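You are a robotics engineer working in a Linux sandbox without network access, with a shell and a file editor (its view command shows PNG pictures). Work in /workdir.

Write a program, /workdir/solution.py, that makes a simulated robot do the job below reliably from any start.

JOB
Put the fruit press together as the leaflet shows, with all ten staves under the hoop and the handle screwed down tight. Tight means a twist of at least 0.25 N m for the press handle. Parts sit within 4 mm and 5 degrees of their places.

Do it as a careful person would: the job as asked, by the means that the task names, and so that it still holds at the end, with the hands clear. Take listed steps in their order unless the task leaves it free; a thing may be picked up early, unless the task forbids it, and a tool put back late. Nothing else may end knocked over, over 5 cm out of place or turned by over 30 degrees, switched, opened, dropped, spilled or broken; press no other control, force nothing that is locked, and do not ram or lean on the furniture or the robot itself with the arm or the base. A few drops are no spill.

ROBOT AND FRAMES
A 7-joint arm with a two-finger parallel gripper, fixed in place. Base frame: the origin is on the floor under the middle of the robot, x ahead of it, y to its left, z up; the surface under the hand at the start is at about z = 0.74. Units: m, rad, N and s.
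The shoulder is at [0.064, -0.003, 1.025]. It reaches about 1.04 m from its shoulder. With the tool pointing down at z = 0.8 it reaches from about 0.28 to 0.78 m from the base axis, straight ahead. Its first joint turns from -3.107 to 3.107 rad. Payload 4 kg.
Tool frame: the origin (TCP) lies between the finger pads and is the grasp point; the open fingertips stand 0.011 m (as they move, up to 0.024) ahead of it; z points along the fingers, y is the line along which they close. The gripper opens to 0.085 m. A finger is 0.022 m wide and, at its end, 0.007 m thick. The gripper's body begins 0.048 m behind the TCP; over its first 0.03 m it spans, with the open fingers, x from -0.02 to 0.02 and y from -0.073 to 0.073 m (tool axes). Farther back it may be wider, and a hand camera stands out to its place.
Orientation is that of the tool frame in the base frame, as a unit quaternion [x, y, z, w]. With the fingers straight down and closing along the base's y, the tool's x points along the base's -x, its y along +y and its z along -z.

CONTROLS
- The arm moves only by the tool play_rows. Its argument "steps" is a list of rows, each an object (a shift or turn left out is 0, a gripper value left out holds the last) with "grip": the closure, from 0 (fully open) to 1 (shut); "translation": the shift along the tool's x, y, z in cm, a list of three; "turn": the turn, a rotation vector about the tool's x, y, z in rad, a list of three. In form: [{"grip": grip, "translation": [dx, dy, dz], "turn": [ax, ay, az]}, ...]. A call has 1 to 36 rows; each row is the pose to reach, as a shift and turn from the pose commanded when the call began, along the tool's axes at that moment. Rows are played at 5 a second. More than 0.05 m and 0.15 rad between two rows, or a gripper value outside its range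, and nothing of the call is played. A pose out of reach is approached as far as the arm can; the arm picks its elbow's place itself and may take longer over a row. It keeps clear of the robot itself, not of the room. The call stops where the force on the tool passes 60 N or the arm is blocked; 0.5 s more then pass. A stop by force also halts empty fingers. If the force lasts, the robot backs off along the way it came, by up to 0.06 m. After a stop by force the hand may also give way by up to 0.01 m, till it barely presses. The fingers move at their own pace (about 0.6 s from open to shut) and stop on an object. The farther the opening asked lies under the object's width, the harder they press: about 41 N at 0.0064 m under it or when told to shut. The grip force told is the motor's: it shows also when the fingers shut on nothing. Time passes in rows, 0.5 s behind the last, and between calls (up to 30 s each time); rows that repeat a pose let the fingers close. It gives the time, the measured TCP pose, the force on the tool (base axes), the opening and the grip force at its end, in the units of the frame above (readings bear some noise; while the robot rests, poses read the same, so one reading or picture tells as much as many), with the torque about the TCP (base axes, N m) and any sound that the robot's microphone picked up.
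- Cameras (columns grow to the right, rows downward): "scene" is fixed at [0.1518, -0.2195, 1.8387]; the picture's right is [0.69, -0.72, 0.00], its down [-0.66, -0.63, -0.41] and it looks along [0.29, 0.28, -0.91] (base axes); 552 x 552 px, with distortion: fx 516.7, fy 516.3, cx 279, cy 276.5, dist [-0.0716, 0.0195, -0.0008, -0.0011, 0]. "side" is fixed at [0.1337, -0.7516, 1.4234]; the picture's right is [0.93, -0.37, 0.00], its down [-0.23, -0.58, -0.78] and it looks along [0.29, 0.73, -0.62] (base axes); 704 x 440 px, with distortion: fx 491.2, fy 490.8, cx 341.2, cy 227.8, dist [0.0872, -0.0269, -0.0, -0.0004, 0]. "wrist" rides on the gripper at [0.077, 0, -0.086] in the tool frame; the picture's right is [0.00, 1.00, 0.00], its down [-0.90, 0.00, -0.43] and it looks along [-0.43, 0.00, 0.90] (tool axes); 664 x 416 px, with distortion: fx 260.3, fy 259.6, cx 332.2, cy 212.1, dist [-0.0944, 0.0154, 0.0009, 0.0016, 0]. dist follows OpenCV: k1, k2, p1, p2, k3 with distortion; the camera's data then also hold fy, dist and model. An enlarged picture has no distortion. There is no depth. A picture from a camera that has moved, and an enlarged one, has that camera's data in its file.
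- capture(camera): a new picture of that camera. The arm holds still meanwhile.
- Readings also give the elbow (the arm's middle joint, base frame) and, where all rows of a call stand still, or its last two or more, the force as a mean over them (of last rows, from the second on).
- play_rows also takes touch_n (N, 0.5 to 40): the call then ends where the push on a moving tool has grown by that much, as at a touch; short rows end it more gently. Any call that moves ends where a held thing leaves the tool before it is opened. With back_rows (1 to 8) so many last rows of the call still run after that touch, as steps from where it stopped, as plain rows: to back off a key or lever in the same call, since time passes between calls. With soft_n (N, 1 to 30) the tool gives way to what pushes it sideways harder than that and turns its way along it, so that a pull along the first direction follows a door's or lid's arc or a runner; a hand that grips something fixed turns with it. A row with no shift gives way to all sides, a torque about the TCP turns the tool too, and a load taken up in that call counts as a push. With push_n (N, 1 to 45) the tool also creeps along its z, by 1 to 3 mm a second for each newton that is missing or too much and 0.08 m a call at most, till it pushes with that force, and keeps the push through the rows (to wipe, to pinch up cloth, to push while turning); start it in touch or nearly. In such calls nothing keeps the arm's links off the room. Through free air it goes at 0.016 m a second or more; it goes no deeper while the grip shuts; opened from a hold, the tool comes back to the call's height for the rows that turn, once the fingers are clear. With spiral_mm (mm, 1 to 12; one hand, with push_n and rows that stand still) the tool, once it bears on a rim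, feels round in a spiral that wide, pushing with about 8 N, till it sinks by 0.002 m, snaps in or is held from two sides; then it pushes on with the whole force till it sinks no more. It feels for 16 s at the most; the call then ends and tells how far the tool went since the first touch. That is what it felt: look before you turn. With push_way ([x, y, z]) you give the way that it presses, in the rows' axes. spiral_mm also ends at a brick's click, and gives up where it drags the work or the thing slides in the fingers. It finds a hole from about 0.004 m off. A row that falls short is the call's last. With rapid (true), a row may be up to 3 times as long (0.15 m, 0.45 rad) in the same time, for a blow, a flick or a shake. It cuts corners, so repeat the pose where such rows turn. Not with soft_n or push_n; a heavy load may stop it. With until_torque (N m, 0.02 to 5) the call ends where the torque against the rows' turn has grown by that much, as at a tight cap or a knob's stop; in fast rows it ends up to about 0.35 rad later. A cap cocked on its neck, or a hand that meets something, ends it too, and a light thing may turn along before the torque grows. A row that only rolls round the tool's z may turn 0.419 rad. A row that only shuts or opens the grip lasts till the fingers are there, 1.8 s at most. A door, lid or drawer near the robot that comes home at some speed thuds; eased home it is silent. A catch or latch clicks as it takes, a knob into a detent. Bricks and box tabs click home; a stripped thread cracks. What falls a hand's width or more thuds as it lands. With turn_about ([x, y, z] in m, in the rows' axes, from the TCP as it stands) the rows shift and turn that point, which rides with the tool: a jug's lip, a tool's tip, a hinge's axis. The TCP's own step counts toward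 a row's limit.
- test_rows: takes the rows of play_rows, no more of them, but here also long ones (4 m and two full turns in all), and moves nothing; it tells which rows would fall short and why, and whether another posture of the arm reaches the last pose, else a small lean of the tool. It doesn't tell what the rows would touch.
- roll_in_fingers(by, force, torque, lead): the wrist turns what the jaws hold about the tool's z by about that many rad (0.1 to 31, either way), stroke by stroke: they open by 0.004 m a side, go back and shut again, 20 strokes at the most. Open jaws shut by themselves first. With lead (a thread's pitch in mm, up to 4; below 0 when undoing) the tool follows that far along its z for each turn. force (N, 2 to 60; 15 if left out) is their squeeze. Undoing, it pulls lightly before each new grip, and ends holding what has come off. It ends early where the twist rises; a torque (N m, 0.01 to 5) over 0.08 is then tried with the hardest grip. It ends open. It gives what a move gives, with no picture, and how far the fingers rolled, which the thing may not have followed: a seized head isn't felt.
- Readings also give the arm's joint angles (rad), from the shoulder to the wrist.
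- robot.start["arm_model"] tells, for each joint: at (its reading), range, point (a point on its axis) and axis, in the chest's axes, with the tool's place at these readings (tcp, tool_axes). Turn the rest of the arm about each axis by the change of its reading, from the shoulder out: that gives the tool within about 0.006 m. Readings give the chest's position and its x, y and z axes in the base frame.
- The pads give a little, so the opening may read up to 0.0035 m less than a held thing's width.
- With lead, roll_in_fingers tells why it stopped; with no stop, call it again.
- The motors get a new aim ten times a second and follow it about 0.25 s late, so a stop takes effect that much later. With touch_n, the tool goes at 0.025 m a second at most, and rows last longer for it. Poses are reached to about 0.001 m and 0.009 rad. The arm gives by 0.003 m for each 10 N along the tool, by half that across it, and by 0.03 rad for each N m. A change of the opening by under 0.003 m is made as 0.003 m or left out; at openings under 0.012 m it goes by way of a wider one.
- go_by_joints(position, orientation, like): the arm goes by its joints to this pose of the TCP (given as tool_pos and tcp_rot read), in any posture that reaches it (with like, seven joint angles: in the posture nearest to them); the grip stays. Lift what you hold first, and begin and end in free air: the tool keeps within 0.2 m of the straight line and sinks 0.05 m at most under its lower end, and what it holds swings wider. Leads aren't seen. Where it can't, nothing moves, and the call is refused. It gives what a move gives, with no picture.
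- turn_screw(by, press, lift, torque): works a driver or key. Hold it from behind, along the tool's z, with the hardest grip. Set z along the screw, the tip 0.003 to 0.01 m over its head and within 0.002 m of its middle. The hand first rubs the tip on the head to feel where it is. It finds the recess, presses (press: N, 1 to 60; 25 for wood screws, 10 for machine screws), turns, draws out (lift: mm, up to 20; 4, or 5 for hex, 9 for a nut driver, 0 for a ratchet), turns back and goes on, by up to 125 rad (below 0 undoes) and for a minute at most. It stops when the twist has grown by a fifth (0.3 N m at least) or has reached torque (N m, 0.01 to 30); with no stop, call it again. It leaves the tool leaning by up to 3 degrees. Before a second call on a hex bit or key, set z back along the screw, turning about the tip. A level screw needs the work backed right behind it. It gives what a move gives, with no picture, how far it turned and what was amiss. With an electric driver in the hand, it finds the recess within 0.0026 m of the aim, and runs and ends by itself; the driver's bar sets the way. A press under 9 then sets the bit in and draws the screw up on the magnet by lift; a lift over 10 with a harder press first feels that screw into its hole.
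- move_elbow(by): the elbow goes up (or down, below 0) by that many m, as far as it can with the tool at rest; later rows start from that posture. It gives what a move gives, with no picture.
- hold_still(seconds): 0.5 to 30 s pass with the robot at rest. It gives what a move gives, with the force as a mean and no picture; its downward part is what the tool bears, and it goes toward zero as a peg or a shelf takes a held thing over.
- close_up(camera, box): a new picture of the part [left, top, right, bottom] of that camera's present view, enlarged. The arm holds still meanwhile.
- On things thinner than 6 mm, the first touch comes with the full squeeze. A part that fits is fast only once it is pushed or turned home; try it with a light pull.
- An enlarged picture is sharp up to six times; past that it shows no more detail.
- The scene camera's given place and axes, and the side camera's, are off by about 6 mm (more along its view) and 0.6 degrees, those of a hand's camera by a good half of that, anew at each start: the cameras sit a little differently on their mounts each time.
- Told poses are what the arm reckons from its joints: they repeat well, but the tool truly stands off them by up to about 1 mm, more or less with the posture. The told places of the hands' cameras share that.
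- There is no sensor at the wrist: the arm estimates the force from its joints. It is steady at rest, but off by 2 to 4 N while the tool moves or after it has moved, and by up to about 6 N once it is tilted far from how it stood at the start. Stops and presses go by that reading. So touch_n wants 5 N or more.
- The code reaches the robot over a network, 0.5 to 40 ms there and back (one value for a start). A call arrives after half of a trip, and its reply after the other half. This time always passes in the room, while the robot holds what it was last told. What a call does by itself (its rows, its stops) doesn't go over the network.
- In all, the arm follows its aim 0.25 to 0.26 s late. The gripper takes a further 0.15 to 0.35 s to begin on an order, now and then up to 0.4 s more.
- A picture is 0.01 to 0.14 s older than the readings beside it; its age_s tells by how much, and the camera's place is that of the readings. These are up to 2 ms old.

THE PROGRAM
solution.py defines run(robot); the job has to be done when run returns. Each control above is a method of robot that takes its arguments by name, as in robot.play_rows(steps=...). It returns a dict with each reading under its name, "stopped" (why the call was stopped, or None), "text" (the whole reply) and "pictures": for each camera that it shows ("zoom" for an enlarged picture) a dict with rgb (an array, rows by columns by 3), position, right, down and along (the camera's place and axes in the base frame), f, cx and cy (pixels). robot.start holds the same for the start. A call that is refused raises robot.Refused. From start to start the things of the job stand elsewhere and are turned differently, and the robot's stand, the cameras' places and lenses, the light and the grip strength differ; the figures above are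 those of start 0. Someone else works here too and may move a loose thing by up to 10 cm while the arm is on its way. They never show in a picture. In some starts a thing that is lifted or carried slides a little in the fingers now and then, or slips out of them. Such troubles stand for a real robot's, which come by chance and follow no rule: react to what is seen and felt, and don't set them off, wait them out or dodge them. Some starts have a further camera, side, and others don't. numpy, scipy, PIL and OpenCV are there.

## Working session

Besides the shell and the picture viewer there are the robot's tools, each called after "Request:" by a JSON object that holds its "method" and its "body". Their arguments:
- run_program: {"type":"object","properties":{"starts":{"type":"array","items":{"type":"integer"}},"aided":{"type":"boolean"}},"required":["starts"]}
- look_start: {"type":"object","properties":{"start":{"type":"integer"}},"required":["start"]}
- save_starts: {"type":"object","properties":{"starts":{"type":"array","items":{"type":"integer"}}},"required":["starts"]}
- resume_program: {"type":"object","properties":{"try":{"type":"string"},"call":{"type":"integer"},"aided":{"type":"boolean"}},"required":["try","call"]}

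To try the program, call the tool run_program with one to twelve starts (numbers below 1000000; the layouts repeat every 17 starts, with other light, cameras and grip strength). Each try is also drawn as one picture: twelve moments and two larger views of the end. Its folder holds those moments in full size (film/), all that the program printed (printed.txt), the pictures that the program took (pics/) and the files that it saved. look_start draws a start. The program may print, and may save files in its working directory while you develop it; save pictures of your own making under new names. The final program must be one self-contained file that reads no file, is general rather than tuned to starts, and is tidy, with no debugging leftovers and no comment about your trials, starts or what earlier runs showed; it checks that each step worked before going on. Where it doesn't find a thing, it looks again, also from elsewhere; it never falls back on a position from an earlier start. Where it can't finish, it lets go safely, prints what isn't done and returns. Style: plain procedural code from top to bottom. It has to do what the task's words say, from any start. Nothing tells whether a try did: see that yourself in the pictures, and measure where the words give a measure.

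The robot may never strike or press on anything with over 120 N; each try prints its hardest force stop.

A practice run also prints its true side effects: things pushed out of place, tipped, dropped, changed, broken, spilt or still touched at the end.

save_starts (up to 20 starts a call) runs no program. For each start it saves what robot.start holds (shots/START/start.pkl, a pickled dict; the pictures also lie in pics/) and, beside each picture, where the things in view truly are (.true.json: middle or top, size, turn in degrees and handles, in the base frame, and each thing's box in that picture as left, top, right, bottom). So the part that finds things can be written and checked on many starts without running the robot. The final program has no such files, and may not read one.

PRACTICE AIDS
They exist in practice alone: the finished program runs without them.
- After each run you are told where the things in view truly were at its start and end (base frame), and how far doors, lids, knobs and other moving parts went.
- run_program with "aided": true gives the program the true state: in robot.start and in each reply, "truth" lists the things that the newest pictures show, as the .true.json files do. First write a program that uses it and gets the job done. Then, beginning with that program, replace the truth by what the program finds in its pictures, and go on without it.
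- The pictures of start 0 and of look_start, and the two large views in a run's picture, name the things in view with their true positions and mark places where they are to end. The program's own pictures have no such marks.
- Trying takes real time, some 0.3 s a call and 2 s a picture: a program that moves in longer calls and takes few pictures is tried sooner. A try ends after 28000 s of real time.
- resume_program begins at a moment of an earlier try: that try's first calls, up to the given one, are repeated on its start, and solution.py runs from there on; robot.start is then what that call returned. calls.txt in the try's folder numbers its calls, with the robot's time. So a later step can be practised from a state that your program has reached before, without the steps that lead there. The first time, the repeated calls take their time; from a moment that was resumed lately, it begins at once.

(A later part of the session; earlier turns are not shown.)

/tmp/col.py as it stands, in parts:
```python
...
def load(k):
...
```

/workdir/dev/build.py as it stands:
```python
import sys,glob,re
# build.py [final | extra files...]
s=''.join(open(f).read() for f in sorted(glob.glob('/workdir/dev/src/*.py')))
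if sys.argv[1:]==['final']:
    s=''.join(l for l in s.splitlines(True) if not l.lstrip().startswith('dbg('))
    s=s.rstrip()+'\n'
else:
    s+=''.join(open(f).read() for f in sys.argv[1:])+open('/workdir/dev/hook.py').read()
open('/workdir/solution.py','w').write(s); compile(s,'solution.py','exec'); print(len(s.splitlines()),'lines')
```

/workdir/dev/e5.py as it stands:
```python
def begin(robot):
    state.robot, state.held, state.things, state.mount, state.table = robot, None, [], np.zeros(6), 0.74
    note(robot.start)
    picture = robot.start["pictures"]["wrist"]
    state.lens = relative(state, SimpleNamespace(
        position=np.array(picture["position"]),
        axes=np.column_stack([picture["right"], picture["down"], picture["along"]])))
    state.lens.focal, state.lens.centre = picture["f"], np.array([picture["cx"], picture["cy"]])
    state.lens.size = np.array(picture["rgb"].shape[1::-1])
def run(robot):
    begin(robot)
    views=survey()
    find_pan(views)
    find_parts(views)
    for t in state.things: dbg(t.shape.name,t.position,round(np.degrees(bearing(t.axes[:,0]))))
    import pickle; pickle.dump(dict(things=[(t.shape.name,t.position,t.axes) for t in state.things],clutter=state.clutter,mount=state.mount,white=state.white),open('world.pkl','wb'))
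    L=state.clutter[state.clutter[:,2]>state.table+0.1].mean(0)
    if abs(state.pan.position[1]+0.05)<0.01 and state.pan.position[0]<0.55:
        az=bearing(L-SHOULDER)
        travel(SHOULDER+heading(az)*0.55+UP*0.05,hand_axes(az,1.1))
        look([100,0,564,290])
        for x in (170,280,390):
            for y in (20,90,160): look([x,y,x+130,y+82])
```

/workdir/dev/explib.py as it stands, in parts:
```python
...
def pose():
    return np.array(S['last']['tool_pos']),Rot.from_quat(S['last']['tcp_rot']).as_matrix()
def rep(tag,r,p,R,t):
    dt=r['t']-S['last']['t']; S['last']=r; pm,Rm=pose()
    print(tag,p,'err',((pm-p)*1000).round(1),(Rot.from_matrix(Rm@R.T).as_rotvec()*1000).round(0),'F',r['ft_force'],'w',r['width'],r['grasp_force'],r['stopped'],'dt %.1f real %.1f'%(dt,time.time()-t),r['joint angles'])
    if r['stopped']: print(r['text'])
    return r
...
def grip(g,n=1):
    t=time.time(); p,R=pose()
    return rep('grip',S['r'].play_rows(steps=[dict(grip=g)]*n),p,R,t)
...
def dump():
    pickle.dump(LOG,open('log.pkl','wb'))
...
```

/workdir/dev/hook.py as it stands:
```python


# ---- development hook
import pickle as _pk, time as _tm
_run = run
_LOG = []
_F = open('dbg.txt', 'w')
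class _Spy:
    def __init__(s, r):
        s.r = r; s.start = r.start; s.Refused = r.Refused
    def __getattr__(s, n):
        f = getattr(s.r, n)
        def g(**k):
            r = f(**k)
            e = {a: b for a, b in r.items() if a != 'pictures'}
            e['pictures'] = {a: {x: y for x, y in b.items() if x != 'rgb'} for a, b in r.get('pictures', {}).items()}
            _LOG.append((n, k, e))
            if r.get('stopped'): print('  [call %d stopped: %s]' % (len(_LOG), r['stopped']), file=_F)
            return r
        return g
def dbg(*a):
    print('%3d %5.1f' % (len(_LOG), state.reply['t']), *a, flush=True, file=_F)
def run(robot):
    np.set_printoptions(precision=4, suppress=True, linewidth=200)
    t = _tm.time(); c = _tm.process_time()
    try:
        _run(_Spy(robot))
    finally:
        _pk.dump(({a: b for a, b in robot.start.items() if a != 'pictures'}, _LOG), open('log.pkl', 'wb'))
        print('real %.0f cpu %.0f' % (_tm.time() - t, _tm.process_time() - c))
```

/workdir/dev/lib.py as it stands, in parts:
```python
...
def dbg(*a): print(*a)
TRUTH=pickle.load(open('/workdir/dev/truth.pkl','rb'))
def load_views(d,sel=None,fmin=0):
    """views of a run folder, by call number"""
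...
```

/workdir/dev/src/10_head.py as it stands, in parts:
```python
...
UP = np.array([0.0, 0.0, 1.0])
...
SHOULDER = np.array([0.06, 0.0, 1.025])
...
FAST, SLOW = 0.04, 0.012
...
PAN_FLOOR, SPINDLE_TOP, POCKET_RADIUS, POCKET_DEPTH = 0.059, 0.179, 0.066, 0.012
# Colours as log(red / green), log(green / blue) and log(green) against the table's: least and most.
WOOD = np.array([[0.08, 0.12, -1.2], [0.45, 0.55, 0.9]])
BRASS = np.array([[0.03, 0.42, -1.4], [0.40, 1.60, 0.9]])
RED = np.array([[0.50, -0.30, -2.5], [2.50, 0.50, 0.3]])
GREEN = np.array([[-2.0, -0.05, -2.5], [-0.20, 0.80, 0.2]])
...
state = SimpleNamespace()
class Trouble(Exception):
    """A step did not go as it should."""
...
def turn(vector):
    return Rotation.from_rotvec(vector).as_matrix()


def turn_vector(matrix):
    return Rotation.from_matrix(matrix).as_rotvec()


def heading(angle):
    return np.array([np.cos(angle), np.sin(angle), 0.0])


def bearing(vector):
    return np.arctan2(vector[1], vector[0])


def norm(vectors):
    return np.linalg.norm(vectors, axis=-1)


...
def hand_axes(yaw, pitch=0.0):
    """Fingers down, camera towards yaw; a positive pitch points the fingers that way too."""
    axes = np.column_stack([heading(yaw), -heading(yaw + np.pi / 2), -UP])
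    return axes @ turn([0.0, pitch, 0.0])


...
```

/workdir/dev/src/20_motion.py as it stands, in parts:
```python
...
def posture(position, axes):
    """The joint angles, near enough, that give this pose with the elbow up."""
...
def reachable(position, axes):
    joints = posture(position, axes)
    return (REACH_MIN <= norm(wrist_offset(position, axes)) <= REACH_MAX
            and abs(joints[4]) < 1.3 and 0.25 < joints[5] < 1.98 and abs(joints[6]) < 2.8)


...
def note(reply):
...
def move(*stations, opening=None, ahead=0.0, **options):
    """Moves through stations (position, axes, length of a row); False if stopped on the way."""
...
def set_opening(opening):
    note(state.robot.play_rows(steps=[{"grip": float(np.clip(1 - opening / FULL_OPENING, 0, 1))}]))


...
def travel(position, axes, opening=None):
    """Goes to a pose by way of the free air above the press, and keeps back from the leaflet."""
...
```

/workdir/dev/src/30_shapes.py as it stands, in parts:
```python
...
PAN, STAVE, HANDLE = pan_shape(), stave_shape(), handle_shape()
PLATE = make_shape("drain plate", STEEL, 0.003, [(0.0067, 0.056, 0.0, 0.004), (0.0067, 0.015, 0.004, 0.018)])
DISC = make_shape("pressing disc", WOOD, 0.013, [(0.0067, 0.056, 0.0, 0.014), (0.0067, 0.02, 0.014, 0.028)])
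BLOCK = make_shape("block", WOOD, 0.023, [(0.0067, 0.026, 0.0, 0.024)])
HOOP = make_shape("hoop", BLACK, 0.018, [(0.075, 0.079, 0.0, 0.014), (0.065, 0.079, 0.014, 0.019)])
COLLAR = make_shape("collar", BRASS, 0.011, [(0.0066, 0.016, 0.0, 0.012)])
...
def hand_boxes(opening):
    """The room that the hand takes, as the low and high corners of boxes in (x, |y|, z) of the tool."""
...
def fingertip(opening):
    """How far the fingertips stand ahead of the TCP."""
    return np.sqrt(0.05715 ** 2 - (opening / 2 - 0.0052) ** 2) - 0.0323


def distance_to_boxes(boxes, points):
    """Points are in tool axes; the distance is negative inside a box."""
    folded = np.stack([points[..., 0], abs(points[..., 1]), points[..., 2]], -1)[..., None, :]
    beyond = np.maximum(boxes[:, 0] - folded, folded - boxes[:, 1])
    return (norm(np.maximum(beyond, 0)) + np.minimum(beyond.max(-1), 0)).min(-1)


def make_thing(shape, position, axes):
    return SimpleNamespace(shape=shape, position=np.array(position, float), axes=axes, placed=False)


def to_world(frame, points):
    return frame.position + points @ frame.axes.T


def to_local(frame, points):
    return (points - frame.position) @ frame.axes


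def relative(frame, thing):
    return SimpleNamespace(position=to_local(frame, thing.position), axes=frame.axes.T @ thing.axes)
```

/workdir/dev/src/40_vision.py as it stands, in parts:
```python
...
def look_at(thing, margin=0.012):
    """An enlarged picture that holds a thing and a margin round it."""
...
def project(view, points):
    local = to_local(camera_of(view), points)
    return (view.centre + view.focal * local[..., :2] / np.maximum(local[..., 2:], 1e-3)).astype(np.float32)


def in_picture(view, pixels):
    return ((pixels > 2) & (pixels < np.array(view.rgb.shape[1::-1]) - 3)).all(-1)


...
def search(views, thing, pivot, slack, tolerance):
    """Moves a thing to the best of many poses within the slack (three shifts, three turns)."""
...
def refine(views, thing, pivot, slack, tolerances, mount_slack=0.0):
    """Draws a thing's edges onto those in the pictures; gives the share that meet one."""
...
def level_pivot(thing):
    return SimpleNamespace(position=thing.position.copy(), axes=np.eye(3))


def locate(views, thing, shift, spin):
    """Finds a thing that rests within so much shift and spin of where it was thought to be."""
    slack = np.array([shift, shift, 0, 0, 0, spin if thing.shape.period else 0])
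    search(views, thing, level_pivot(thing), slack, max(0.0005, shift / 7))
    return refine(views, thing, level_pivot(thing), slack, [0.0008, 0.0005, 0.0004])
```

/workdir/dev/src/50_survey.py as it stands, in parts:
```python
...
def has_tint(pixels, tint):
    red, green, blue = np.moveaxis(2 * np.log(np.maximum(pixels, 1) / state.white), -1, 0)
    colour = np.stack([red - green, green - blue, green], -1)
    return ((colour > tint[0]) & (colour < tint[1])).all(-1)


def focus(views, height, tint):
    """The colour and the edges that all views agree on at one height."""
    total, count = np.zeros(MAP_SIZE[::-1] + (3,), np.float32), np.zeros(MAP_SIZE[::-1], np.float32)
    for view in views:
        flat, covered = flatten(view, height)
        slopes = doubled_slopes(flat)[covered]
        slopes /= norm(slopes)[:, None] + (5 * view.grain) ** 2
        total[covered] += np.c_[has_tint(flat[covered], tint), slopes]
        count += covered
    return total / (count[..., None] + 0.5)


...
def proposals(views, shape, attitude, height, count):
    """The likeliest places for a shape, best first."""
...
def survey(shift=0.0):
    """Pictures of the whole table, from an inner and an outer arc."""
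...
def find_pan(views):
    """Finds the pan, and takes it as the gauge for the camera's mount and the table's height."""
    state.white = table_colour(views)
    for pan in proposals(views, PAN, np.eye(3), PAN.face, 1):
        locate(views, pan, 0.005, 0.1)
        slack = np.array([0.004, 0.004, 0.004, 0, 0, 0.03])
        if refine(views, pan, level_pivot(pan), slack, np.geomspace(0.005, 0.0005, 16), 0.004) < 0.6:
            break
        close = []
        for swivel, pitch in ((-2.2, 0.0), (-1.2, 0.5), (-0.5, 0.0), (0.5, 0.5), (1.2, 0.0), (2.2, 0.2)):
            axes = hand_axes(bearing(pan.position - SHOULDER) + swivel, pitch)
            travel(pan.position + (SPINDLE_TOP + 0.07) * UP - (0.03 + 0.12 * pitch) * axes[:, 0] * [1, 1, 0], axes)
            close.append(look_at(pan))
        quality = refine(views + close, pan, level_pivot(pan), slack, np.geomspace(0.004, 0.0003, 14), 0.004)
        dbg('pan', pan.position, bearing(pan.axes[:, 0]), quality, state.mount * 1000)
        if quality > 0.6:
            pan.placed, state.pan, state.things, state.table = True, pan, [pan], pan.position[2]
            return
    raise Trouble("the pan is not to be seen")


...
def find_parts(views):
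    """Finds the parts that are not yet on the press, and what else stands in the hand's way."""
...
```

View /tmp/a.png

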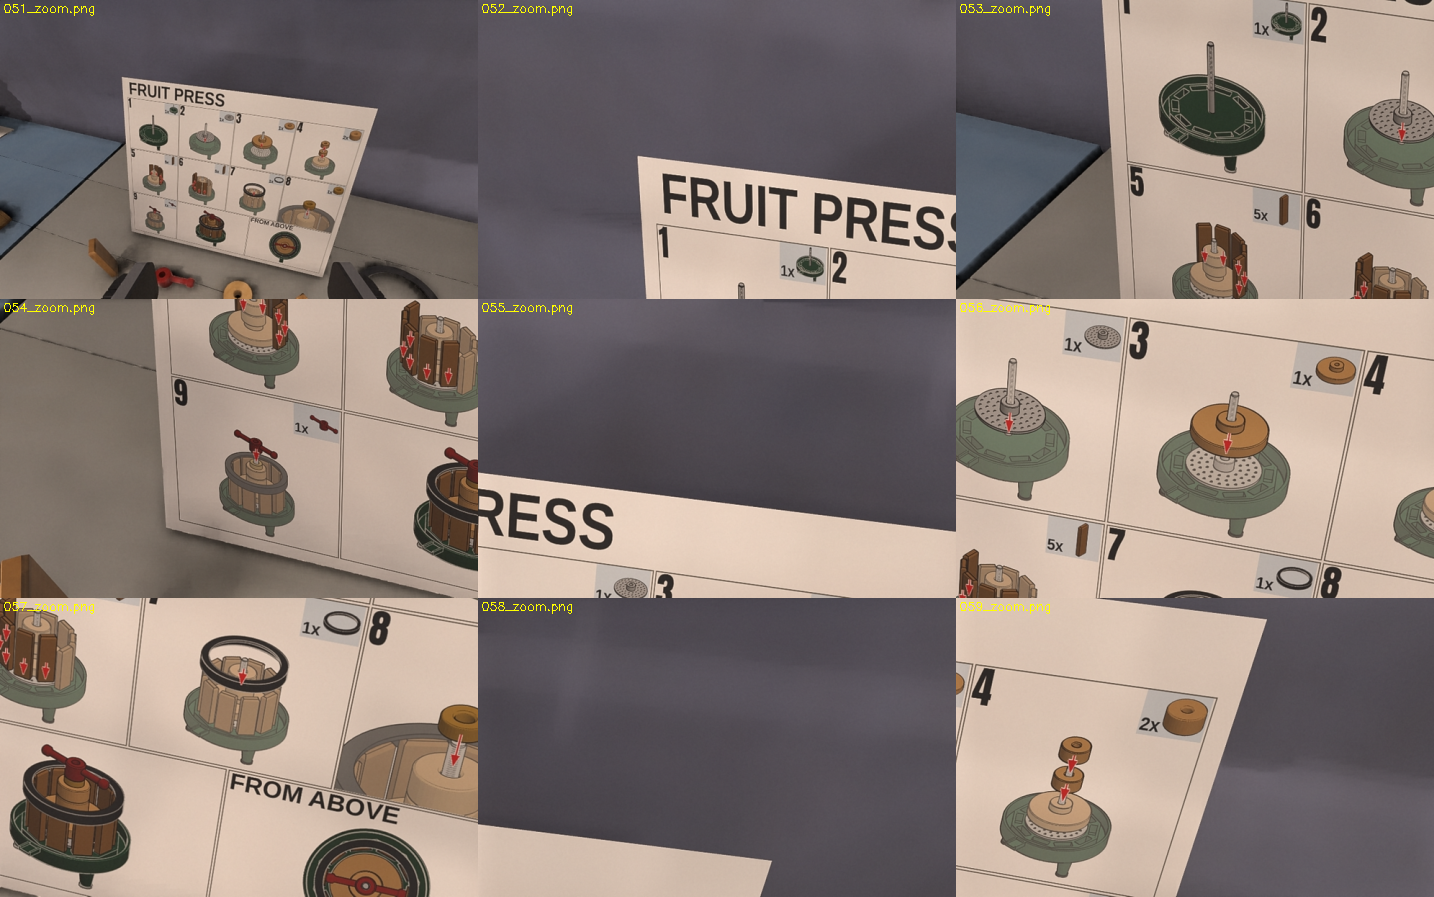

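```bash
cd /workdir/dev; sed -n 2,8p ../runs/009_start12/dbg.txt; cat >> lib.py <<'E'
SHAPES={s.name:s for s in (PAN,STAVE,PLATE,DISC,BLOCK,HOOP,COLLAR,HANDLE)}
def load_world(d):
    W=pickle.load(open(d+'/world.pkl','rb')); state.mount=W['mount']; state.white=W['white']; state.clutter=W['clutter']
    state.things=[make_thing(SHAPES[n],p,a) for n,p,a in W['things']]; state.pan=state.things[0]; state.pan.placed=True; state.table=state.pan.position[2]
E
cat > /tmp/t8.py <<'E'
exec(open('/workdir/dev/lib.py').read())
d='/workdir/runs/009_start12'; V=list(load_views(d).values())[:16]; load_world(d)
P=proposals(V,STAVE,np.eye(3),STAVE.face,60)
for t in TRUTH[12][:10]:
    dd=[norm(x.position[:2]-t['centre'][:2]) for x in P]; i=np.argmin(dd); print(t['centre'],t['yaw'],i,round(dd[i]*1000,1),round(np.degrees(bearing(P[i].axes[:,0]))))
E
python3 /tmp/t8.py
```

```text
 37  48.5 hoop [0.79]
 37  48.5 pressing disc [0.93 0.46 0.44 0.4  0.4  0.38 0.38 0.32]
 37  48.5 drain plate [0.92 0.5  0.48 0.44 0.2  0.15 0.13]
 37  48.5 handle [0.87 0.37 0.28]
 37  48.5 block [0.97 0.53 0.51 0.51 0.51 0.49 0.49 0.48 0.47]
 37  48.5 collar [0.94 0.76 0.51 0.45 0.4  0.39]
 37  48.5 stave [0.93 0.92 0.91 0.9  0.9  0.89 0.89 0.88 0.85 0.84 0.67 0.53 0.52 0.52 0.51 0.48 0.47 0.46 0.43 0.42 0.42 0.42 0.39 0.36 0.31 0.29]
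[0.443, 0.398, 0.787] -124.0 3 2.2 57
[0.412, 0.292, 0.787] -32.0 8 2.8 149
[0.499, 0.103, 0.787] -22.0 0 1.4 160
[0.377, 0.196, 0.787] -97.0 6 2.2 80
[0.493, 0.169, 0.787] 12.0 1 1.4 11
[0.316, 0.027, 0.787] 132.0 7 1.0 126
[0.671, 0.365, 0.787] -152.0 16 1.4 34
[0.761, 0.158, 0.787] 65.0 4 2.2 69
[0.48, 0.478, 0.787] 98.0 2 2.0 103
[0.416, 0.157, 0.787] -106.0 5 2.2 80
```

```bash
cd /workdir/dev; sed -i 's/^WOOD = np.array(\[\[0.08, 0.12/WOOD = np.array([[0.00, 0.12/; s/^BRASS = np.array(\[\[0.03/BRASS = np.array([[-0.05/' src/10_head.py
cat > src/60_plan.py <<'E'
# ---------------------------------------------------------------- planning

FINGER_ROOM = 0.011


def obstacles(point, without):
    points = np.vstack([state.clutter] + [to_world(thing, thing.shape.hull)
                                          for thing in state.things if thing is not without])
    return points[norm((points - point)[:, :2]) < 0.3]


def clearance(hand, opening, points):
    return distance_to_boxes(hand_boxes(opening), to_local(hand, points)).min(initial=1.0)


def hand_for(grip, pose):
    """Where the hand has to be so that a thing held in this grip has that pose."""
    axes = pose.axes @ grip.axes.T
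    return SimpleNamespace(position=pose.position - axes @ grip.position, axes=axes)


def raised(pose, height):
    return SimpleNamespace(position=pose.position + height * UP, axes=pose.axes)


def holds(thing):
    """The ways to take a thing: (camera's yaw, middle of the top of the grip, width, depth)."""
    shape, top = thing.shape, thing.position + thing.shape.height * UP
    yaw, all_round = bearing(thing.axes[:, 0]), np.arange(24) * np.pi / 12
    if shape is STAVE:
        return [(yaw + k * np.pi / 2, top, 0.012 if k % 2 else 0.032, 0.018) for k in range(4)]
    if shape is HANDLE:
        return [(yaw + k * np.pi, top, 0.032, 0.016) for k in range(2)]
    if shape is HOOP:
        return [(a, top + side * 0.072 * heading(a + np.pi / 2), 0.014, 0.009) for a in all_round for side in (-1, 1)]
    _, radius, bottom, _ = shape.rings[-1]
    return [(a, top, 2 * radius, min(shape.height - bottom - 0.0018, 0.016)) for a in all_round]


def grasps(thing):
    """The grasps that the arm can reach and that leave room for the hand, cheapest first."""
    points, found = obstacles(thing.position, thing), []
    for yaw, top, width, depth in holds(thing):
        for pitch in np.arange(-0.2, 0.75, 0.1):
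            axes = hand_axes(yaw, pitch)
            sunk = depth - (0.004 if thing.shape is HOOP else 0.011) * abs(np.sin(pitch))
            hand = SimpleNamespace(axes=axes, position=top - 0.25 * sunk * UP + axes[:, 2]
                                   * (0.75 * sunk / np.cos(pitch) - fingertip(width)))
            if reachable(hand.position, axes) and reachable(hand.position + 0.04 * UP, axes):
                room = clearance(hand, width + FINGER_ROOM, points)
                if room > 0.003:
                    cost = abs(pitch) + 60 * max(0.018 - room, 0) + 0.08 * abs(posture(hand.position, axes)[6])
                    found.append(SimpleNamespace(grip=relative(hand, thing), width=width, cost=cost, axes=axes))
    return sorted(found, key=lambda grasp: grasp.cost)


def plan(thing, goals, widths=None):
    """The cheapest grasp and goal that go together, with the height from which the thing is let go."""
    points, best = obstacles(goals[0].position, thing), None
    for grasp in grasps(thing):
        if widths and grasp.width not in widths:
            continue
        options = []
        for goal in goals:
            hand = hand_for(grasp.grip, goal)
            if all(reachable(hand.position + lift * UP, hand.axes) for lift in (0.0, goal.entry + 0.004)):
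                spin = norm(turn_vector(hand.axes @ grasp.axes.T))
                options.append((grasp.cost + goal.cost + 0.05 * spin
                                + 0.08 * abs(posture(hand.position, hand.axes)[6]), hand, goal))
        for cost, hand, goal in sorted(options, key=lambda option: option[0])[:4]:
            for gap in np.arange(0, goal.most_gap + 1e-6, 0.002):
                if best and cost + 30 * gap >= best.cost:
                    break
                if clearance(raised(hand, gap), grasp.width + 0.008, points) > goal.room:
                    best = SimpleNamespace(grasp=grasp, goal=goal, gap=gap, cost=cost + 30 * gap)
    return best


def make_goal(position, yaw, entry, most_gap=0.0, room=0.004, cost=0.0):
    """A place for a thing, which it enters from so high above; the hand may let go short of it by a gap."""
    return SimpleNamespace(position=position, axes=turn(UP * yaw), entry=entry,
                           most_gap=most_gap, room=room, cost=cost)


def goals_on_press(shape):
    placed = [thing for thing in state.things if thing.placed]
    if shape is STAVE:
        staves = [thing.position for thing in placed if thing.shape is STAVE]
        goals = []
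        for k in range(2, 7) if len(staves) < 5 else range(7, 12):
            yaw = state.spout + (k + 0.5) * np.pi / 5
            pocket = state.pan.position + POCKET_RADIUS * heading(yaw) + (PAN_FLOOR - POCKET_DEPTH) * UP
            if all(norm(pocket - stave) > 0.02 for stave in staves):
                goals += [make_goal(pocket, yaw + flip, POCKET_DEPTH) for flip in (0, np.pi)]
        return goals
    yaws = np.arange(24) * np.pi / 12
    if shape is HOOP:
        seat = state.pan.position + (PAN_FLOOR - POCKET_DEPTH + STAVE.height - 0.014) * UP
        return [make_goal(seat, yaw, 0.014, 0.01, 0.0005) for yaw in yaws]
    height = PAN_FLOOR + sum(thing.shape.height for thing in placed if thing.shape not in (PAN, STAVE, HOOP))
    return [make_goal(state.pan.position + height * UP, yaw, SPINDLE_TOP - height, 0.06, 0.006) for yaw in yaws]


def goals_on_table(thing):
    """Free spots near the robot, among those from which parts were taken."""
    goals = []
    for spot in state.vacated:
        points = obstacles(spot, thing)
        room = norm((points - spot)[:, :2]).min(initial=1.0) - thing.shape.radius
        cost = 20 * max(0.06 - room, 0) + 4 * abs(norm((spot - SHOULDER)[:2]) - 0.45)
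        if room > 0.012:
            goals += [make_goal(spot, yaw, 0.0, cost=cost) for yaw in np.arange(12) * np.pi / 6]
    return sorted(goals, key=lambda goal: goal.cost)[:36]


E
cat > src/70_act.py <<'E'
# ---------------------------------------------------------------- handling

def go_to(hand, step=SLOW, **options):
    return move((hand.position, hand.axes, step), **options)


def pick(thing, grasp):
    """Looks at a thing from close above, takes it, and lifts it clear."""
    opening, hover = grasp.width + FINGER_ROOM, raised(hand_for(grasp.grip, thing), 0.04)
    travel(hover.position, hover.axes, opening)
    before = thing.position.copy()
    quality = locate([look_at(thing)], thing, 0.005, 0.1)
    dbg('pick', thing.shape.name, before, (thing.position - before) * 1000, round(quality, 2))
    if quality < 0.5:
        raise Trouble(f"the {thing.shape.name} is not where it was seen")
    hand = hand_for(grasp.grip, thing)
    above = raised(hand, 0.025)
    if not move((above.position, above.axes, 0.005), (hand.position, hand.axes, 0.005), touch_n=8):
        raise Trouble(f"the fingers met something on the way to the {thing.shape.name}")
    set_opening(0.0)
    dbg('grip', state.opening, state.reply['grasp_force'], (state.position - hand.position) * 1000, state.reply['ft_force'])
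    if not grasp.width - 0.005 < state.opening < grasp.width + 0.003:
        raise Trouble(f"the fingers did not close on the {thing.shape.name}")
    state.held, state.grip, state.width = thing, relative(state, thing), state.opening
    state.vacated.append(np.r_[thing.position[:2], state.table])
    go_to(raised(state, 0.03), 0.006)


def measure_grip():
    """Sees how the held thing lies in the fingers."""
    thing = state.held
    if abs(state.opening - state.width) > 0.003:
        raise Trouble(f"the {thing.shape.name} has left the fingers")
    pivot = SimpleNamespace(position=to_world(state, [0, 0, fingertip(state.width) - 0.006] * np.ones(3)), axes=state.axes)
    view = look_at(thing)
    before = relative(pivot, thing)
    slack = np.array([0.003, 0.001, 0.003, 0.02, 0.05, 0.02])
    search([view], thing, pivot, slack, 0.0007)
    quality = refine([view], thing, pivot, slack, [0.001, 0.0007, 0.0005, 0.0004, 0.0003])
    state.grip = relative(state, thing)
    dbg('held', (relative(pivot, thing).position - before.position) * 1000, turn_vector(relative(pivot, thing).axes @ before.axes.T), round(quality, 2))
    return quality


def sight_pan():
    """The shift that makes the pan's known place agree with what the camera sees from here."""
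    pan, known = state.pan, state.pan.position.copy()
    quality = refine([look_at(pan)], pan, level_pivot(pan), np.array([0.001, 0.001, 0, 0, 0, 0]), [0.001, 0.0006, 0.0004])
    shift, pan.position = pan.position - known, known
    dbg('panshift', shift * 1000, round(quality, 2))
    return shift if quality > 0.4 else np.zeros(3)


def put(goal, gap, on_press):
    """Brings the held thing over its place, lowers it in, and lets go."""
    thing = state.held
    clear = goal.entry + 0.005
    high = raised(hand_for(state.grip, goal), STAVE.height + 0.008 if thing.shape is STAVE else clear + 0.01)
    travel(high.position, high.axes)
    measure_grip()
    if not go_to(raised(hand_for(state.grip, goal), clear), 0.005, touch_n=8):
        raise Trouble(f"the {thing.shape.name} met something on its way down")
    goal = SimpleNamespace(position=goal.position + (sight_pan() if on_press else 0), axes=goal.axes, entry=goal.entry)
    measure_grip()
    hand = hand_for(state.grip, goal)
    dbg('over', (thing.position - goal.position) * 1000, turn_vector(thing.axes @ goal.axes.T))
    stations = [(raised(hand, clear).position, hand.axes, 0.002),
                (raised(hand, max(goal.entry - 0.005, gap)).position, hand.axes, 0.0015),
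                (raised(hand, gap).position, hand.axes, 0.004)]
    went = move(*stations, touch_n=8)
    dbg('down', went, (thing.position - goal.position) * 1000, turn_vector(thing.axes @ goal.axes.T), state.reply['ft_force'], state.reply['text'][:0])
    if thing.position[2] - goal.position[2] > gap + 0.003:
        note(state.robot.play_rows(steps=[{}], push_n=8, spiral_mm=4, push_way=(-state.axes[2]).tolist()))
        dbg('spiral', (thing.position - goal.position) * 1000, state.reply['text'])
    state.held = None
    set_opening(state.width + 0.009)
    thing.position, thing.axes, thing.placed = goal.position, goal.axes, on_press
    go_to(raised(state, 0.05))
    view = look_at(thing)
    seen = make_thing(thing.shape, thing.position, thing.axes)
    state.things.remove(thing)
    quality = refine([view], seen, level_pivot(seen), np.array([0.002, 0.002, 0.003, 0.02, 0.02, 0.02]), [0.002, 0.0015, 0.001, 0.0007, 0.0005])
    state.things.append(thing)
    dbg('after', (seen.position - thing.position) * 1000, turn_vector(seen.axes @ thing.axes.T), round(quality, 2))


def fit_part(shape):
    """Takes a loose part of this shape to its place on the press."""
    loose = [thing for thing in state.things if thing.shape is shape and not thing.placed]
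    if not loose:
        raise Trouble(f"no {shape.name} is to be seen")
    for _ in range(2):
        plans = [(plan(thing, goals_on_press(shape), [0.012] if shape is STAVE else None), thing) for thing in loose]
        plans = [pair for pair in plans if pair[0]]
        if plans:
            best, thing = min(plans, key=lambda pair: pair[0].cost)
            dbg('plan', shape.name, round(best.cost, 2), 'pitch', round(np.arcsin(best.grasp.axes[2, 0]), 2), 'gap', best.gap)
            pick(thing, best.grasp)
            return put(best.goal, best.gap, True)
        plans = [(plan(thing, goals_on_table(thing)), thing) for thing in loose]
        plans = [pair for pair in plans if pair[0]]
        if plans:
            best, thing = min(plans, key=lambda pair: pair[0].cost)
            dbg('stage', shape.name, round(best.cost, 2), 'pitch', round(np.arcsin(best.grasp.axes[2, 0]), 2), best.goal.position)
            pick(thing, best.grasp)
            put(best.goal, best.gap, False)
    raise Trouble(f"the hand cannot get at the {shape.name}")


E
python3 - <<'E'
s=open('src/50_survey.py').read()
s=s.replace('''pan, [pan], pan.position[2]
''','''pan, [pan], pan.position[2]
            state.spout = max(bearing(pan.axes[:, 0]) + (np.arange(10) + 0.5) * np.pi / 5, key=lambda yaw: tinted(
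                views, np.array([pan.position + r * heading(yaw) + 0.05 * UP for r in (0.11, 0.115, 0.12)]), GREEN))
''')
s=s.replace('''def focus(''','''def tinted(views, points, tint):
    """The share of the points' images that have a tint."""
    hits = []
    for view in views:
        pixels = project(view, points)
        columns, rows = pixels[in_picture(view, pixels)].astype(int).T
        hits += list(has_tint(view.image[rows, columns], tint))
    return np.mean(hits) if hits else 0.0


def focus(''')
open('src/50_survey.py','w').write(s)
s=open('e5.py').read()
s=s[:s.index('def run(')].replace("    note(robot.start)","    state.vacated = []\n    note(robot.start)")
open('begin.py','w').write(s+'''def save_world():
    import pickle; pickle.dump(dict(things=[(t.shape.name,t.position,t.axes) for t in state.things],clutter=state.clutter,mount=state.mount,white=state.white,spout=state.spout),open('world.pkl','wb'))
''')
E
cat > /tmp/t9.py <<'E'
exec(open('/workdir/dev/lib.py').read())
for k in (0,7,13):
    d=f'/workdir/runs/009_start{k}'; load_world(d); state.spout=0; state.vacated=[]
    for shape in [PLATE,DISC,BLOCK,BLOCK]+[STAVE]*10+[HOOP,COLLAR,HANDLE]:
        t0=time.time()
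        loose = [thing for thing in state.things if thing.shape is shape and not thing.placed]
        plans = [(plan(thing, goals_on_press(shape), [0.012] if shape is STAVE else None), thing) for thing in loose]
        plans = [pair for pair in plans if pair[0]]; tag=''
        if not plans:
            plans = [(plan(thing, goals_on_table(thing)), thing) for thing in loose]; plans = [pair for pair in plans if pair[0]]; tag='STAGE'
            if not plans: print('FAIL',shape.name,[t.position for t in loose]); break
        best,thing=min(plans, key=lambda pair: pair[0].cost)
        print(tag,shape.name[:6],thing.position[:2].round(2),'c%.2f p%.1f g%.3f t%.1f'%(best.cost,np.arcsin(best.grasp.axes[2,0]),best.gap,time.time()-t0),end=' | ')
        state.vacated.append(thing.position); g=goals_on_press(shape)[0] if tag else best.goal
        thing.position,thing.axes,thing.placed=g.position,g.axes,True
    print()
E
python3 /tmp/t9.py
```

```text
 drain  [ 0.46 -0.34] c0.84 p0.5 g0.000 t48.0 |  pressi [ 0.69 -0.24] c0.68 p0.0 g0.022 t13.6 |  block [0.68 0.22] c0.23 p0.0 g0.006 t3.7 |  block [0.27 0.36] c0.06 p0.0 g0.000 t0.8 |  stave [0.4  0.22] c0.04 p0.0 g0.000 t1.9 |  stave [0.68 0.13] c0.10 p0.0 g0.000 t1.7 |  stave [0.59 0.09] c0.15 p0.0 g0.000 t1.4 |  stave [ 0.34 -0.01] c0.21 p0.0 g0.000 t1.0 |  stave [0.32 0.1 ] c0.21 p0.0 g0.000 t0.9 |  stave [0.36 0.05] c0.05 p0.0 g0.000 t0.8 |  stave [0.66 0.48] c0.29 p0.2 g0.000 t0.7 |  stave [0.48 0.12] c0.34 p0.0 g0.000 t0.6 |  stave [0.42 0.11] c0.21 p0.0 g0.000 t0.4 |  stave [0.5  0.08] c0.50 p-0.2 g0.000 t0.2 |  hoop [ 0.76 -0.05] c0.09 p0.0 g0.002 t1.8 |  collar [ 0.32 -0.08] c0.23 p-0.1 g0.004 t0.6 |  handle [0.67 0.37] c0.19 p0.0 g0.000 t0.1 | 
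 drain  [ 0.34 -0.3 ] c0.85 p0.5 g0.000 t24.7 |  pressi [ 0.61 -0.42] c0.69 p0.0 g0.022 t10.2 |  block [0.4  0.49] c0.25 p0.0 g0.006 t2.1 |  block [0.68 0.51] c0.36 p0.3 g0.000 t0.2 |  stave [0.47 0.16] c0.04 p0.0 g0.000 t1.6 |  stave [0.72 0.03] c0.10 p0.0 g0.000 t1.3 |  stave [ 0.43 -0.14] c0.15 p0.0 g0.000 t1.1 |  stave [0.42 0.37] c0.19 p0.0 g0.000 t0.9 |  stave [0.55 0.08] c0.28 p0.0 g0.000 t0.9 |  stave [0.78 0.27] c0.30 p0.2 g0.000 t0.7 |  stave [0.6  0.03] c0.60 p0.4 g0.000 t0.6 |  stave [0.74 0.1 ] c0.68 p0.0 g0.000 t0.3 | STAGE stave [0.77 0.19] c0.34 p0.1 g0.000 t0.2 | STAGE stave [0.79 0.1 ] c0.35 p0.1 g0.000 t0.1 |  hoop [ 0.85 -0.21] c0.42 p0.2 g0.004 t0.5 |  collar [ 0.49 -0.25] c0.27 p0.0 g0.004 t1.7 |  handle [0.7  0.27] c0.36 p0.0 g0.000 t0.1 | 
 drain  [ 0.38 -0.52] c0.77 p0.5 g0.000 t24.3 |  pressi [ 0.73 -0.55] c0.59 p0.5 g0.000 t0.1 |  block [0.46 0.09] c0.22 p0.0 g0.006 t2.7 |  block [0.62 0.36] c0.06 p0.0 g0.000 t0.9 |  stave [0.67 0.1 ] c0.04 p0.0 g0.000 t1.0 |  stave [0.59 0.25] c0.09 p0.0 g0.000 t0.9 |  stave [ 0.31 -0.08] c0.15 p0.0 g0.000 t0.8 |  stave [0.72 0.02] c0.22 p0.0 g0.000 t0.7 |  stave [ 0.56 -0.13] c0.23 p0.0 g0.000 t0.5 |  stave [0.35 0.22] c0.18 p0.0 g0.000 t0.4 |  stave [0.72 0.29] c0.28 p0.1 g0.000 t0.4 |  stave [ 0.76 -0.09] c0.43 p0.0 g0.000 t0.3 |  stave [ 0.77 -0.14] c0.23 p0.1 g0.000 t0.1 |  stave [0.78 0.1 ] c0.58 p0.3 g0.000 t0.0 |  hoop [ 0.9  -0.34] c0.85 p0.6 g0.004 t0.2 |  collar [ 0.36 -0.28] c0.14 p0.0 g0.004 t1.7 |  handle [ 0.71 -0.1 ] c0.17 p0.0 g0.000 t0.2 | 
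```

```bash
cd /workdir/dev; python3 - <<'E'
s=open('src/60_plan.py').read()
old=s[s.index("    for yaw, top, width, depth in holds(thing):"):s.index("def plan(")]
new='''    for pitch in np.arange(-0.2, 0.75, 0.1):
        options = []
        for yaw, top, width, depth in holds(thing):
            axes = hand_axes(yaw, pitch)
            sunk = depth - (0.004 if thing.shape is HOOP else 0.011) * abs(np.sin(pitch))
            hand = SimpleNamespace(axes=axes, position=top - 0.25 * sunk * UP + axes[:, 2]
                                   * (0.75 * sunk / np.cos(pitch) - fingertip(width)))
            if reachable(hand.position, axes) and reachable(hand.position + 0.04 * UP, axes):
                room = clearance(hand, width + FINGER_ROOM, points)
                if room > 0.003:
                    cost = abs(pitch) + 60 * max(0.018 - room, 0) + 0.08 * abs(posture(hand.position, axes)[6])
                    options.append(SimpleNamespace(grip=relative(hand, thing), width=width, cost=cost, axes=axes))
        found += sorted(options, key=lambda grasp: grasp.cost)[:4]
    return sorted(found, key=lambda grasp: grasp.cost)


'''
s=s.replace(old,new)
s=s.replace('''    points, best = obstacles(goals[0].position, thing), None
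''','''    best = None
''').replace('''            for gap in np.arange(0, goal.most_gap''','''            points = obstacles(goal.position, thing)
            points = points[points[:, 2] > hand.position[2] - 0.045]
            for gap in np.arange(0, goal.most_gap''')
open('src/60_plan.py','w').write(s)
E
python3 /tmp/t9.py | cut -c1-200
cat > e6.py <<'E'
def run(robot):
    begin(robot)
    views=survey()
    find_pan(views)
    find_parts(views)
    save_world()
    try:
        for shape in [PLATE,DISC,BLOCK,BLOCK]+[STAVE]*10+[HOOP,COLLAR]:
            fit_part(shape)
    except Trouble as t:
        print('TROUBLE',t)
    save_world()
E
python3 build.py begin.py e6.py
```

```text
 drain  [ 0.46 -0.34] c0.84 p0.5 g0.000 t4.4 |  pressi [ 0.69 -0.24] c0.68 p0.0 g0.022 t1.2 |  block [0.68 0.22] c0.23 p0.0 g0.006 t1.9 |  block [0.27 0.36] c0.06 p0.0 g0.000 t0.5 |  stave [0.4  0.22]
 drain  [ 0.34 -0.3 ] c0.85 p0.5 g0.000 t3.1 |  pressi [ 0.61 -0.42] c0.69 p0.0 g0.022 t1.0 |  block [0.4  0.49] c0.25 p0.0 g0.006 t0.7 |  block [0.68 0.51] c0.36 p0.3 g0.000 t0.2 |  stave [0.47 0.16]
 drain  [ 0.38 -0.52] c0.77 p0.5 g0.000 t2.8 |  pressi [ 0.73 -0.55] c0.59 p0.5 g0.000 t0.1 |  block [0.46 0.09] c0.22 p0.0 g0.006 t1.6 |  block [0.62 0.36] c0.06 p0.0 g0.000 t0.8 |  stave [0.67 0.1 ]
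977 lines
```

Request:
{"method": "run_program", "body": {"starts": [0,13]}}

```text
start 0: the program crashed; ended at 237 s after 129 calls; force stops 0; side effects: none; picture: runs/010_start0/film.png
truly, at the start (base frame, m): oak stave middle [0.476, 0.119, 0.787], turned -102.0 degrees; oak stave middle [0.594, 0.093, 0.787], turned 155.0 degrees; oak stave middle [0.658, 0.478, 0.787], turned -50.0 degrees; oak stave middle [0.498, 0.077, 0.787], turned 139.0 degrees; oak stave middle [0.321, 0.097, 0.787], turned -152.0 degrees; oak stave middle [0.343, -0.013, 0.787], turned -26.0 degrees; oak stave middle [0.423, 0.108, 0.787], turned -145.0 degrees; oak stave middle [0.678, 0.128, 0.787], turned 52.0 degrees; oak stave middle [0.356, 0.048, 0.787], turned 109.0 degrees; oak stave middle [0.403, 0.221, 0.787], turned 113.0 degrees; drain plate middle [0.462, -0.344, 0.749], turned 169.0 degrees; pressing disc middle [0.691, -0.235, 0.754], turned -68.0 degrees; pressure block middle [0.27, 0.364, 0.752], turned 20.0 degrees; pressure block middle [0.683, 0.224, 0.752], turned 164.0 degrees; basket hoop middle [0.756, -0.049, 0.749], turned 9.0 degrees; thrust collar middle [0.318, -0.085, 0.746], turned -91.0 degrees
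truly, at the end (base frame, m): oak stave middle [0.476, 0.119, 0.787], turned -102.0 degrees; oak stave middle [0.594, 0.093, 0.787], turned 155.0 degrees; oak stave middle [0.658, 0.478, 0.787], turned -50.0 degrees; oak stave middle [0.498, 0.077, 0.787], turned 139.0 degrees; oak stave middle [0.321, 0.097, 0.787], turned -152.0 degrees; oak stave middle [0.343, -0.013, 0.787], turned -26.0 degrees; oak stave middle [0.423, 0.108, 0.787], turned -145.0 degrees; oak stave middle [0.483, -0.103, 0.83], turned 54.0 degrees; oak stave middle [0.356, 0.048, 0.787], turned 109.0 degrees; oak stave middle [0.522, 0.016, 0.83], turned 90.0 degrees; drain plate middle [0.522, -0.051, 0.808], turned 168.0 degrees; pressing disc middle [0.521, -0.05, 0.831], turned -65.0 degrees; pressure block middle [0.523, -0.05, 0.881], turned -39.0 degrees; pressure block middle [0.523, -0.05, 0.857], turned 133.0 degrees; basket hoop middle [0.756, -0.049, 0.749], turned 9.0 degrees; thrust collar middle [0.318, -0.085, 0.746], turned -91.0 degrees
real 564 cpu 47
Traceback (most recent call last):
  File "solution.py", line 974, in run
    _run(_Spy(robot))
    ~~~~^^^^^^^^^^^^^
  File "solution.py", line 944, in run
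    fit_part(shape)
    ~~~~~~~~^^^^^^^
  File "solution.py", line 913, in fit_part
    return put(best.goal, best.gap, True)
  File "solution.py", line 895, in put
    state.things.remove(thing)
    ~~~~~~~~~~~~~~~~~~~^^^^^^^
ValueError: The truth value of an array with more than one element is ambiguous. Use a.any() or a.all()

start 13: the program crashed; ended at 220 s after 118 calls; force stops 0; side effects: none; picture: runs/010_start13/film.png
truly, at the start (base frame, m): oak stave middle [0.76, -0.088, 0.787], turned 135.0 degrees; oak stave middle [0.352, 0.22, 0.787], turned -153.0 degrees; oak stave middle [0.561, -0.124, 0.787], turned -9.0 degrees; oak stave middle [0.717, 0.287, 0.787], turned 158.0 degrees; oak stave middle [0.724, 0.021, 0.787], turned -18.0 degrees; oak stave middle [0.671, 0.096, 0.787], turned -88.0 degrees; oak stave middle [0.588, 0.251, 0.787], turned -98.0 degrees; oak stave middle [0.31, -0.083, 0.787], turned 6.0 degrees; oak stave middle [0.782, 0.097, 0.787], turned -152.0 degrees; oak stave middle [0.766, -0.135, 0.787], turned -111.0 degrees; drain plate middle [0.384, -0.515, 0.749], turned -53.0 degrees; pressing disc middle [0.728, -0.552, 0.754], turned -5.0 degrees; pressure block middle [0.457, 0.087, 0.752], turned -162.0 degrees; pressure block middle [0.617, 0.356, 0.752], turned 124.0 degrees; basket hoop middle [0.896, -0.343, 0.749], turned 146.0 degrees; thrust collar middle [0.362, -0.279, 0.746], turned 14.0 degrees
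truly, at the end (base frame, m): oak stave middle [0.76, -0.088, 0.787], turned 135.0 degrees; oak stave middle [0.352, 0.22, 0.787], turned -153.0 degrees; oak stave middle [0.561, -0.124, 0.787], turned -9.0 degrees; oak stave middle [0.717, 0.287, 0.787], turned 158.0 degrees; oak stave middle [0.724, 0.021, 0.787], turned -18.0 degrees; oak stave middle [0.533, -0.353, 0.83], turned -126.0 degrees; oak stave middle [0.588, 0.251, 0.787], turned -98.0 degrees; oak stave middle [0.31, -0.083, 0.787], turned 6.0 degrees; oak stave middle [0.782, 0.097, 0.787], turned -152.0 degrees; oak stave middle [0.766, -0.135, 0.787], turned -111.0 degrees; drain plate middle [0.572, -0.3, 0.808], turned -38.0 degrees; pressing disc middle [0.572, -0.3, 0.831], turned -6.0 degrees; pressure block middle [0.573, -0.3, 0.857], turned 154.0 degrees; pressure block middle [0.573, -0.3, 0.881], turned 64.0 degrees; basket hoop middle [0.896, -0.343, 0.749], turned 146.0 degrees; thrust collar middle [0.362, -0.279, 0.746], turned 14.0 degrees
real 514 cpu 43
Traceback (most recent call last):
  File "solution.py", line 974, in run
    _run(_Spy(robot))
    ~~~~^^^^^^^^^^^^^
  File "solution.py", line 944, in run
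    fit_part(shape)
    ~~~~~~~~^^^^^^^
  File "solution.py", line 913, in fit_part
    return put(best.goal, best.gap, True)
  File "solution.py", line 895, in put
    state.things.remove(thing)
    ~~~~~~~~~~~~~~~~~~~^^^^^^^
ValueError: The truth value of an array with more than one element is ambiguous. Use a.any() or a.all()
```

```bash
cd /workdir; grep -v -E '^ *38 ' runs/010_start0/dbg.txt | cut -c1-220; grep -E 'over|down|spiral|stopped' runs/010_start13/dbg.txt | cut -c1-220
```

```text
 41  87.0 pick drain plate [ 0.4613 -0.3444  0.7403] [-0.5078  0.0613  0.    ] 0.99
 43  90.5 grip 0.0293 40.6 [ 0.0055 -0.4876  0.6293] [1.1, 3.3, 0.2]
 46  96.1 held [ 0.5603 -0.4272 -0.2398] [-0.0008 -0.0035  0.003 ] 0.94
 48  97.1 panshift [-0.3549 -0.1021  0.    ] 0.26
 49  97.1 held [ 0.1019 -0.2859 -0.0375] [-0.0069 -0.0021 -0.0016] 0.95
 49  97.1 over [ -0.3934   0.5441 124.9867] [-0.0056 -0.0001 -0.0041]
 51 105.6 down True [ 0.171  -0.4337  1.3438] [ 0.001  -0.0023 -0.0029] [-0.9, 1.6, 0.7] 
 54 108.2 after [-0.1188 -1.1501  0.7431] [-0.0027  0.0004  0.    ] 0.96
 54 108.2 plan pressing disc 0.68 pitch 0.0 gap 0.022
 56 114.1 pick pressing disc [ 0.6903 -0.2352  0.7403] [-1.7859  0.8711  0.    ] 0.83
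 58 118.1 grip 0.0392 40.5 [-0.3368 -0.126   0.0676] [1.4, 0.7, 3.0]
 61 123.4 held [ 1.958  -0.1682  5.1253] [ 0.0002 -0.0293  0.0172] 0.71
 63 124.3 panshift [-0.1738 -0.128   0.    ] 0.4
 64 124.3 held [0.4615 0.1899 0.6313] [0.0037 0.0263 0.0027] 0.84
 64 124.3 over [  0.8328  -0.2398 107.1527] [-0.0053 -0.0311 -0.0017]
 66 130.9 down True [-0.1011  0.4538 21.9429] [-0.0054  0.0011 -0.0018] [0.5, -0.2, 0.5] 
 69 133.5 after [-0.5882  0.5381  2.5159] [0.0009 0.01   0.    ] 0.97
 69 133.5 plan block 0.23 pitch 0.0 gap 0.006
 72 140.7 pick block [0.6831 0.2239 0.7403] [-0.3268 -0.5418  0.    ] 0.99
 74 145.1 grip 0.0519 40.9 [ 0.115  -0.2591 -0.2625] [-0.4, 1.3, 0.8]
 77 151.1 held [-1.5091 -0.6611  0.8568] [ 0.0102 -0.0228  0.0065] 0.94
 79 152.0 panshift [-0.1934  0.1473  0.    ] 0.75
 80 152.0 held [0.3633 0.3518 0.3502] [-0.0049 -0.0009 -0.0034] 0.97
 80 152.0 over [ 0.3693 -0.0152 80.5642] [-0.0057 -0.003  -0.0016]
 82 158.2 down True [-0.0883  0.2449  5.8656] [-0.0037 -0.001  -0.0036] [-1.5, -0.8, -0.5] 
 85 160.8 after [ 0.0787 -0.1759 -0.3225] [0.0012 0.0003 0.    ] 0.99
 85 160.8 plan block 0.06 pitch 0.0 gap 0.0
 88 167.5 pick block [0.27   0.3652 0.7403] [ 0.0075 -0.0297  0.    ] 0.96
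 90 171.8 grip 0.0517 40.7 [-0.2833 -0.2612 -0.3625] [1.1, 1.4, 0.7]
 94 180.6 held [-2.7889 -0.8633  1.4349] [ 0.0037 -0.0225 -0.0043] 0.95
 96 181.5 panshift [-0.17   -0.0683  0.    ] 0.79
 97 181.5 held [ 0.3066  0.228  -0.0351] [0.0017 0.0037 0.0019] 0.94
 97 181.5 over [ 1.0963 -0.2905 57.1563] [ 0.0067 -0.0025 -0.0056]
 98 186.2 down True [-0.4853 -0.1853  1.1629] [0.0006 0.0036 0.0043] [0.2, -0.2, 1.4] 
101 188.6 after [0.2275 0.008  1.0649] [-0.0006  0.0015 -0.    ] 1.0
101 188.6 plan stave 0.04 pitch 0.0 gap 0.0
103 194.6 pick stave [0.4032 0.2215 0.7403] [-0.8727 -0.4215  0.    ] 0.99
105 198.3 grip 0.0121 41.5 [ 0.4385 -0.3499 -0.1764] [0.2, 0.2, 0.5]
108 203.9 held [ 0.9088  0.3046 -0.8257] [-0.0045  0.0019  0.0023] 0.96
110 208.0 panshift [0.0545 0.0393 0.    ] 0.93
111 208.0 held [ 0.2066 -0.309  -0.18  ] [ 0.002   0.0012 -0.0009] 0.94
111 208.0 over [ 0.2115 -0.1119 17.1025] [-0.0009 -0.0019  0.001 ]
112 210.7 down True [ 0.1064  0.5922 -0.3911] [0.0071 0.0022 0.001 ] [0.0, 0.7, -0.2] 
115 213.2 after [ 0.5664 -0.1099 -1.4434] [-0.0012  0.0021 -0.001 ] 0.96
115 213.2 plan stave 0.1 pitch 0.0 gap 0.0
117 218.2 pick stave [0.6777 0.128  0.7403] [-0.8794  0.0806  0.    ] 1.0
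119 222.1 grip 0.0121 41.0 [-0.1902 -0.7157 -0.8764] [-0.8, 0.1, -0.2]
122 228.1 held [ 1.4195  0.4799 -1.5453] [ 0.0063  0.0003 -0.0045] 0.99
124 232.2 panshift [-0.2611  0.337   0.    ] 0.91
125 232.2 held [-0.8734 -0.2082 -0.2999] [-0.0002 -0.0026  0.0036] 0.93
125 232.2 over [-0.7336  0.2828 16.6469] [ 0.0044  0.0052 -0.0047]
126 234.9 down True [ 0.2961 -0.2413  0.3493] [-0.0019 -0.0011 -0.0047] [2.1, 1.1, 1.4] 
 49  98.0 over [  0.6953  -0.2826 124.3594] [ 0.0016 -0.0029  0.0012]
 51 106.6 down True [ 0.0123 -0.1146  1.2041] [0.003  0.0029 0.0036] [1.7, 1.7, 0.4] 
 65 126.4 over [  0.6111  -0.2071 107.9792] [-0.0011  0.0021 -0.0045]
 67 134.2 down True [0.498  0.5812 2.1122] [ 0.0001 -0.0063  0.0037] [2.1, 1.6, 1.9] 
 82 156.5 over [ 0.2089 -0.2941 80.9183] [0.0026 0.0042 0.0026]
 84 162.6 down True [-0.1995  0.1159  5.9182] [ 0.0028  0.0042 -0.0057] [0.5, 2.9, -0.7] 
 99 186.6 over [-0.0198 -1.1947 56.8565] [-0.0038  0.0024  0.0055]
100 191.2 down True [-0.3704 -0.0653  0.9447] [ 0.004   0.0002 -0.0027] [-0.9, 2.4, 3.6] 
114 214.6 over [ 0.8609 -1.2229 17.3006] [ 0.0035 -0.0007  0.0035]
115 217.2 down True [-0.0067 -0.3893  0.1173] [-0.0041  0.0017 -0.0053] [0.7, 1.9, -1.5] 
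```

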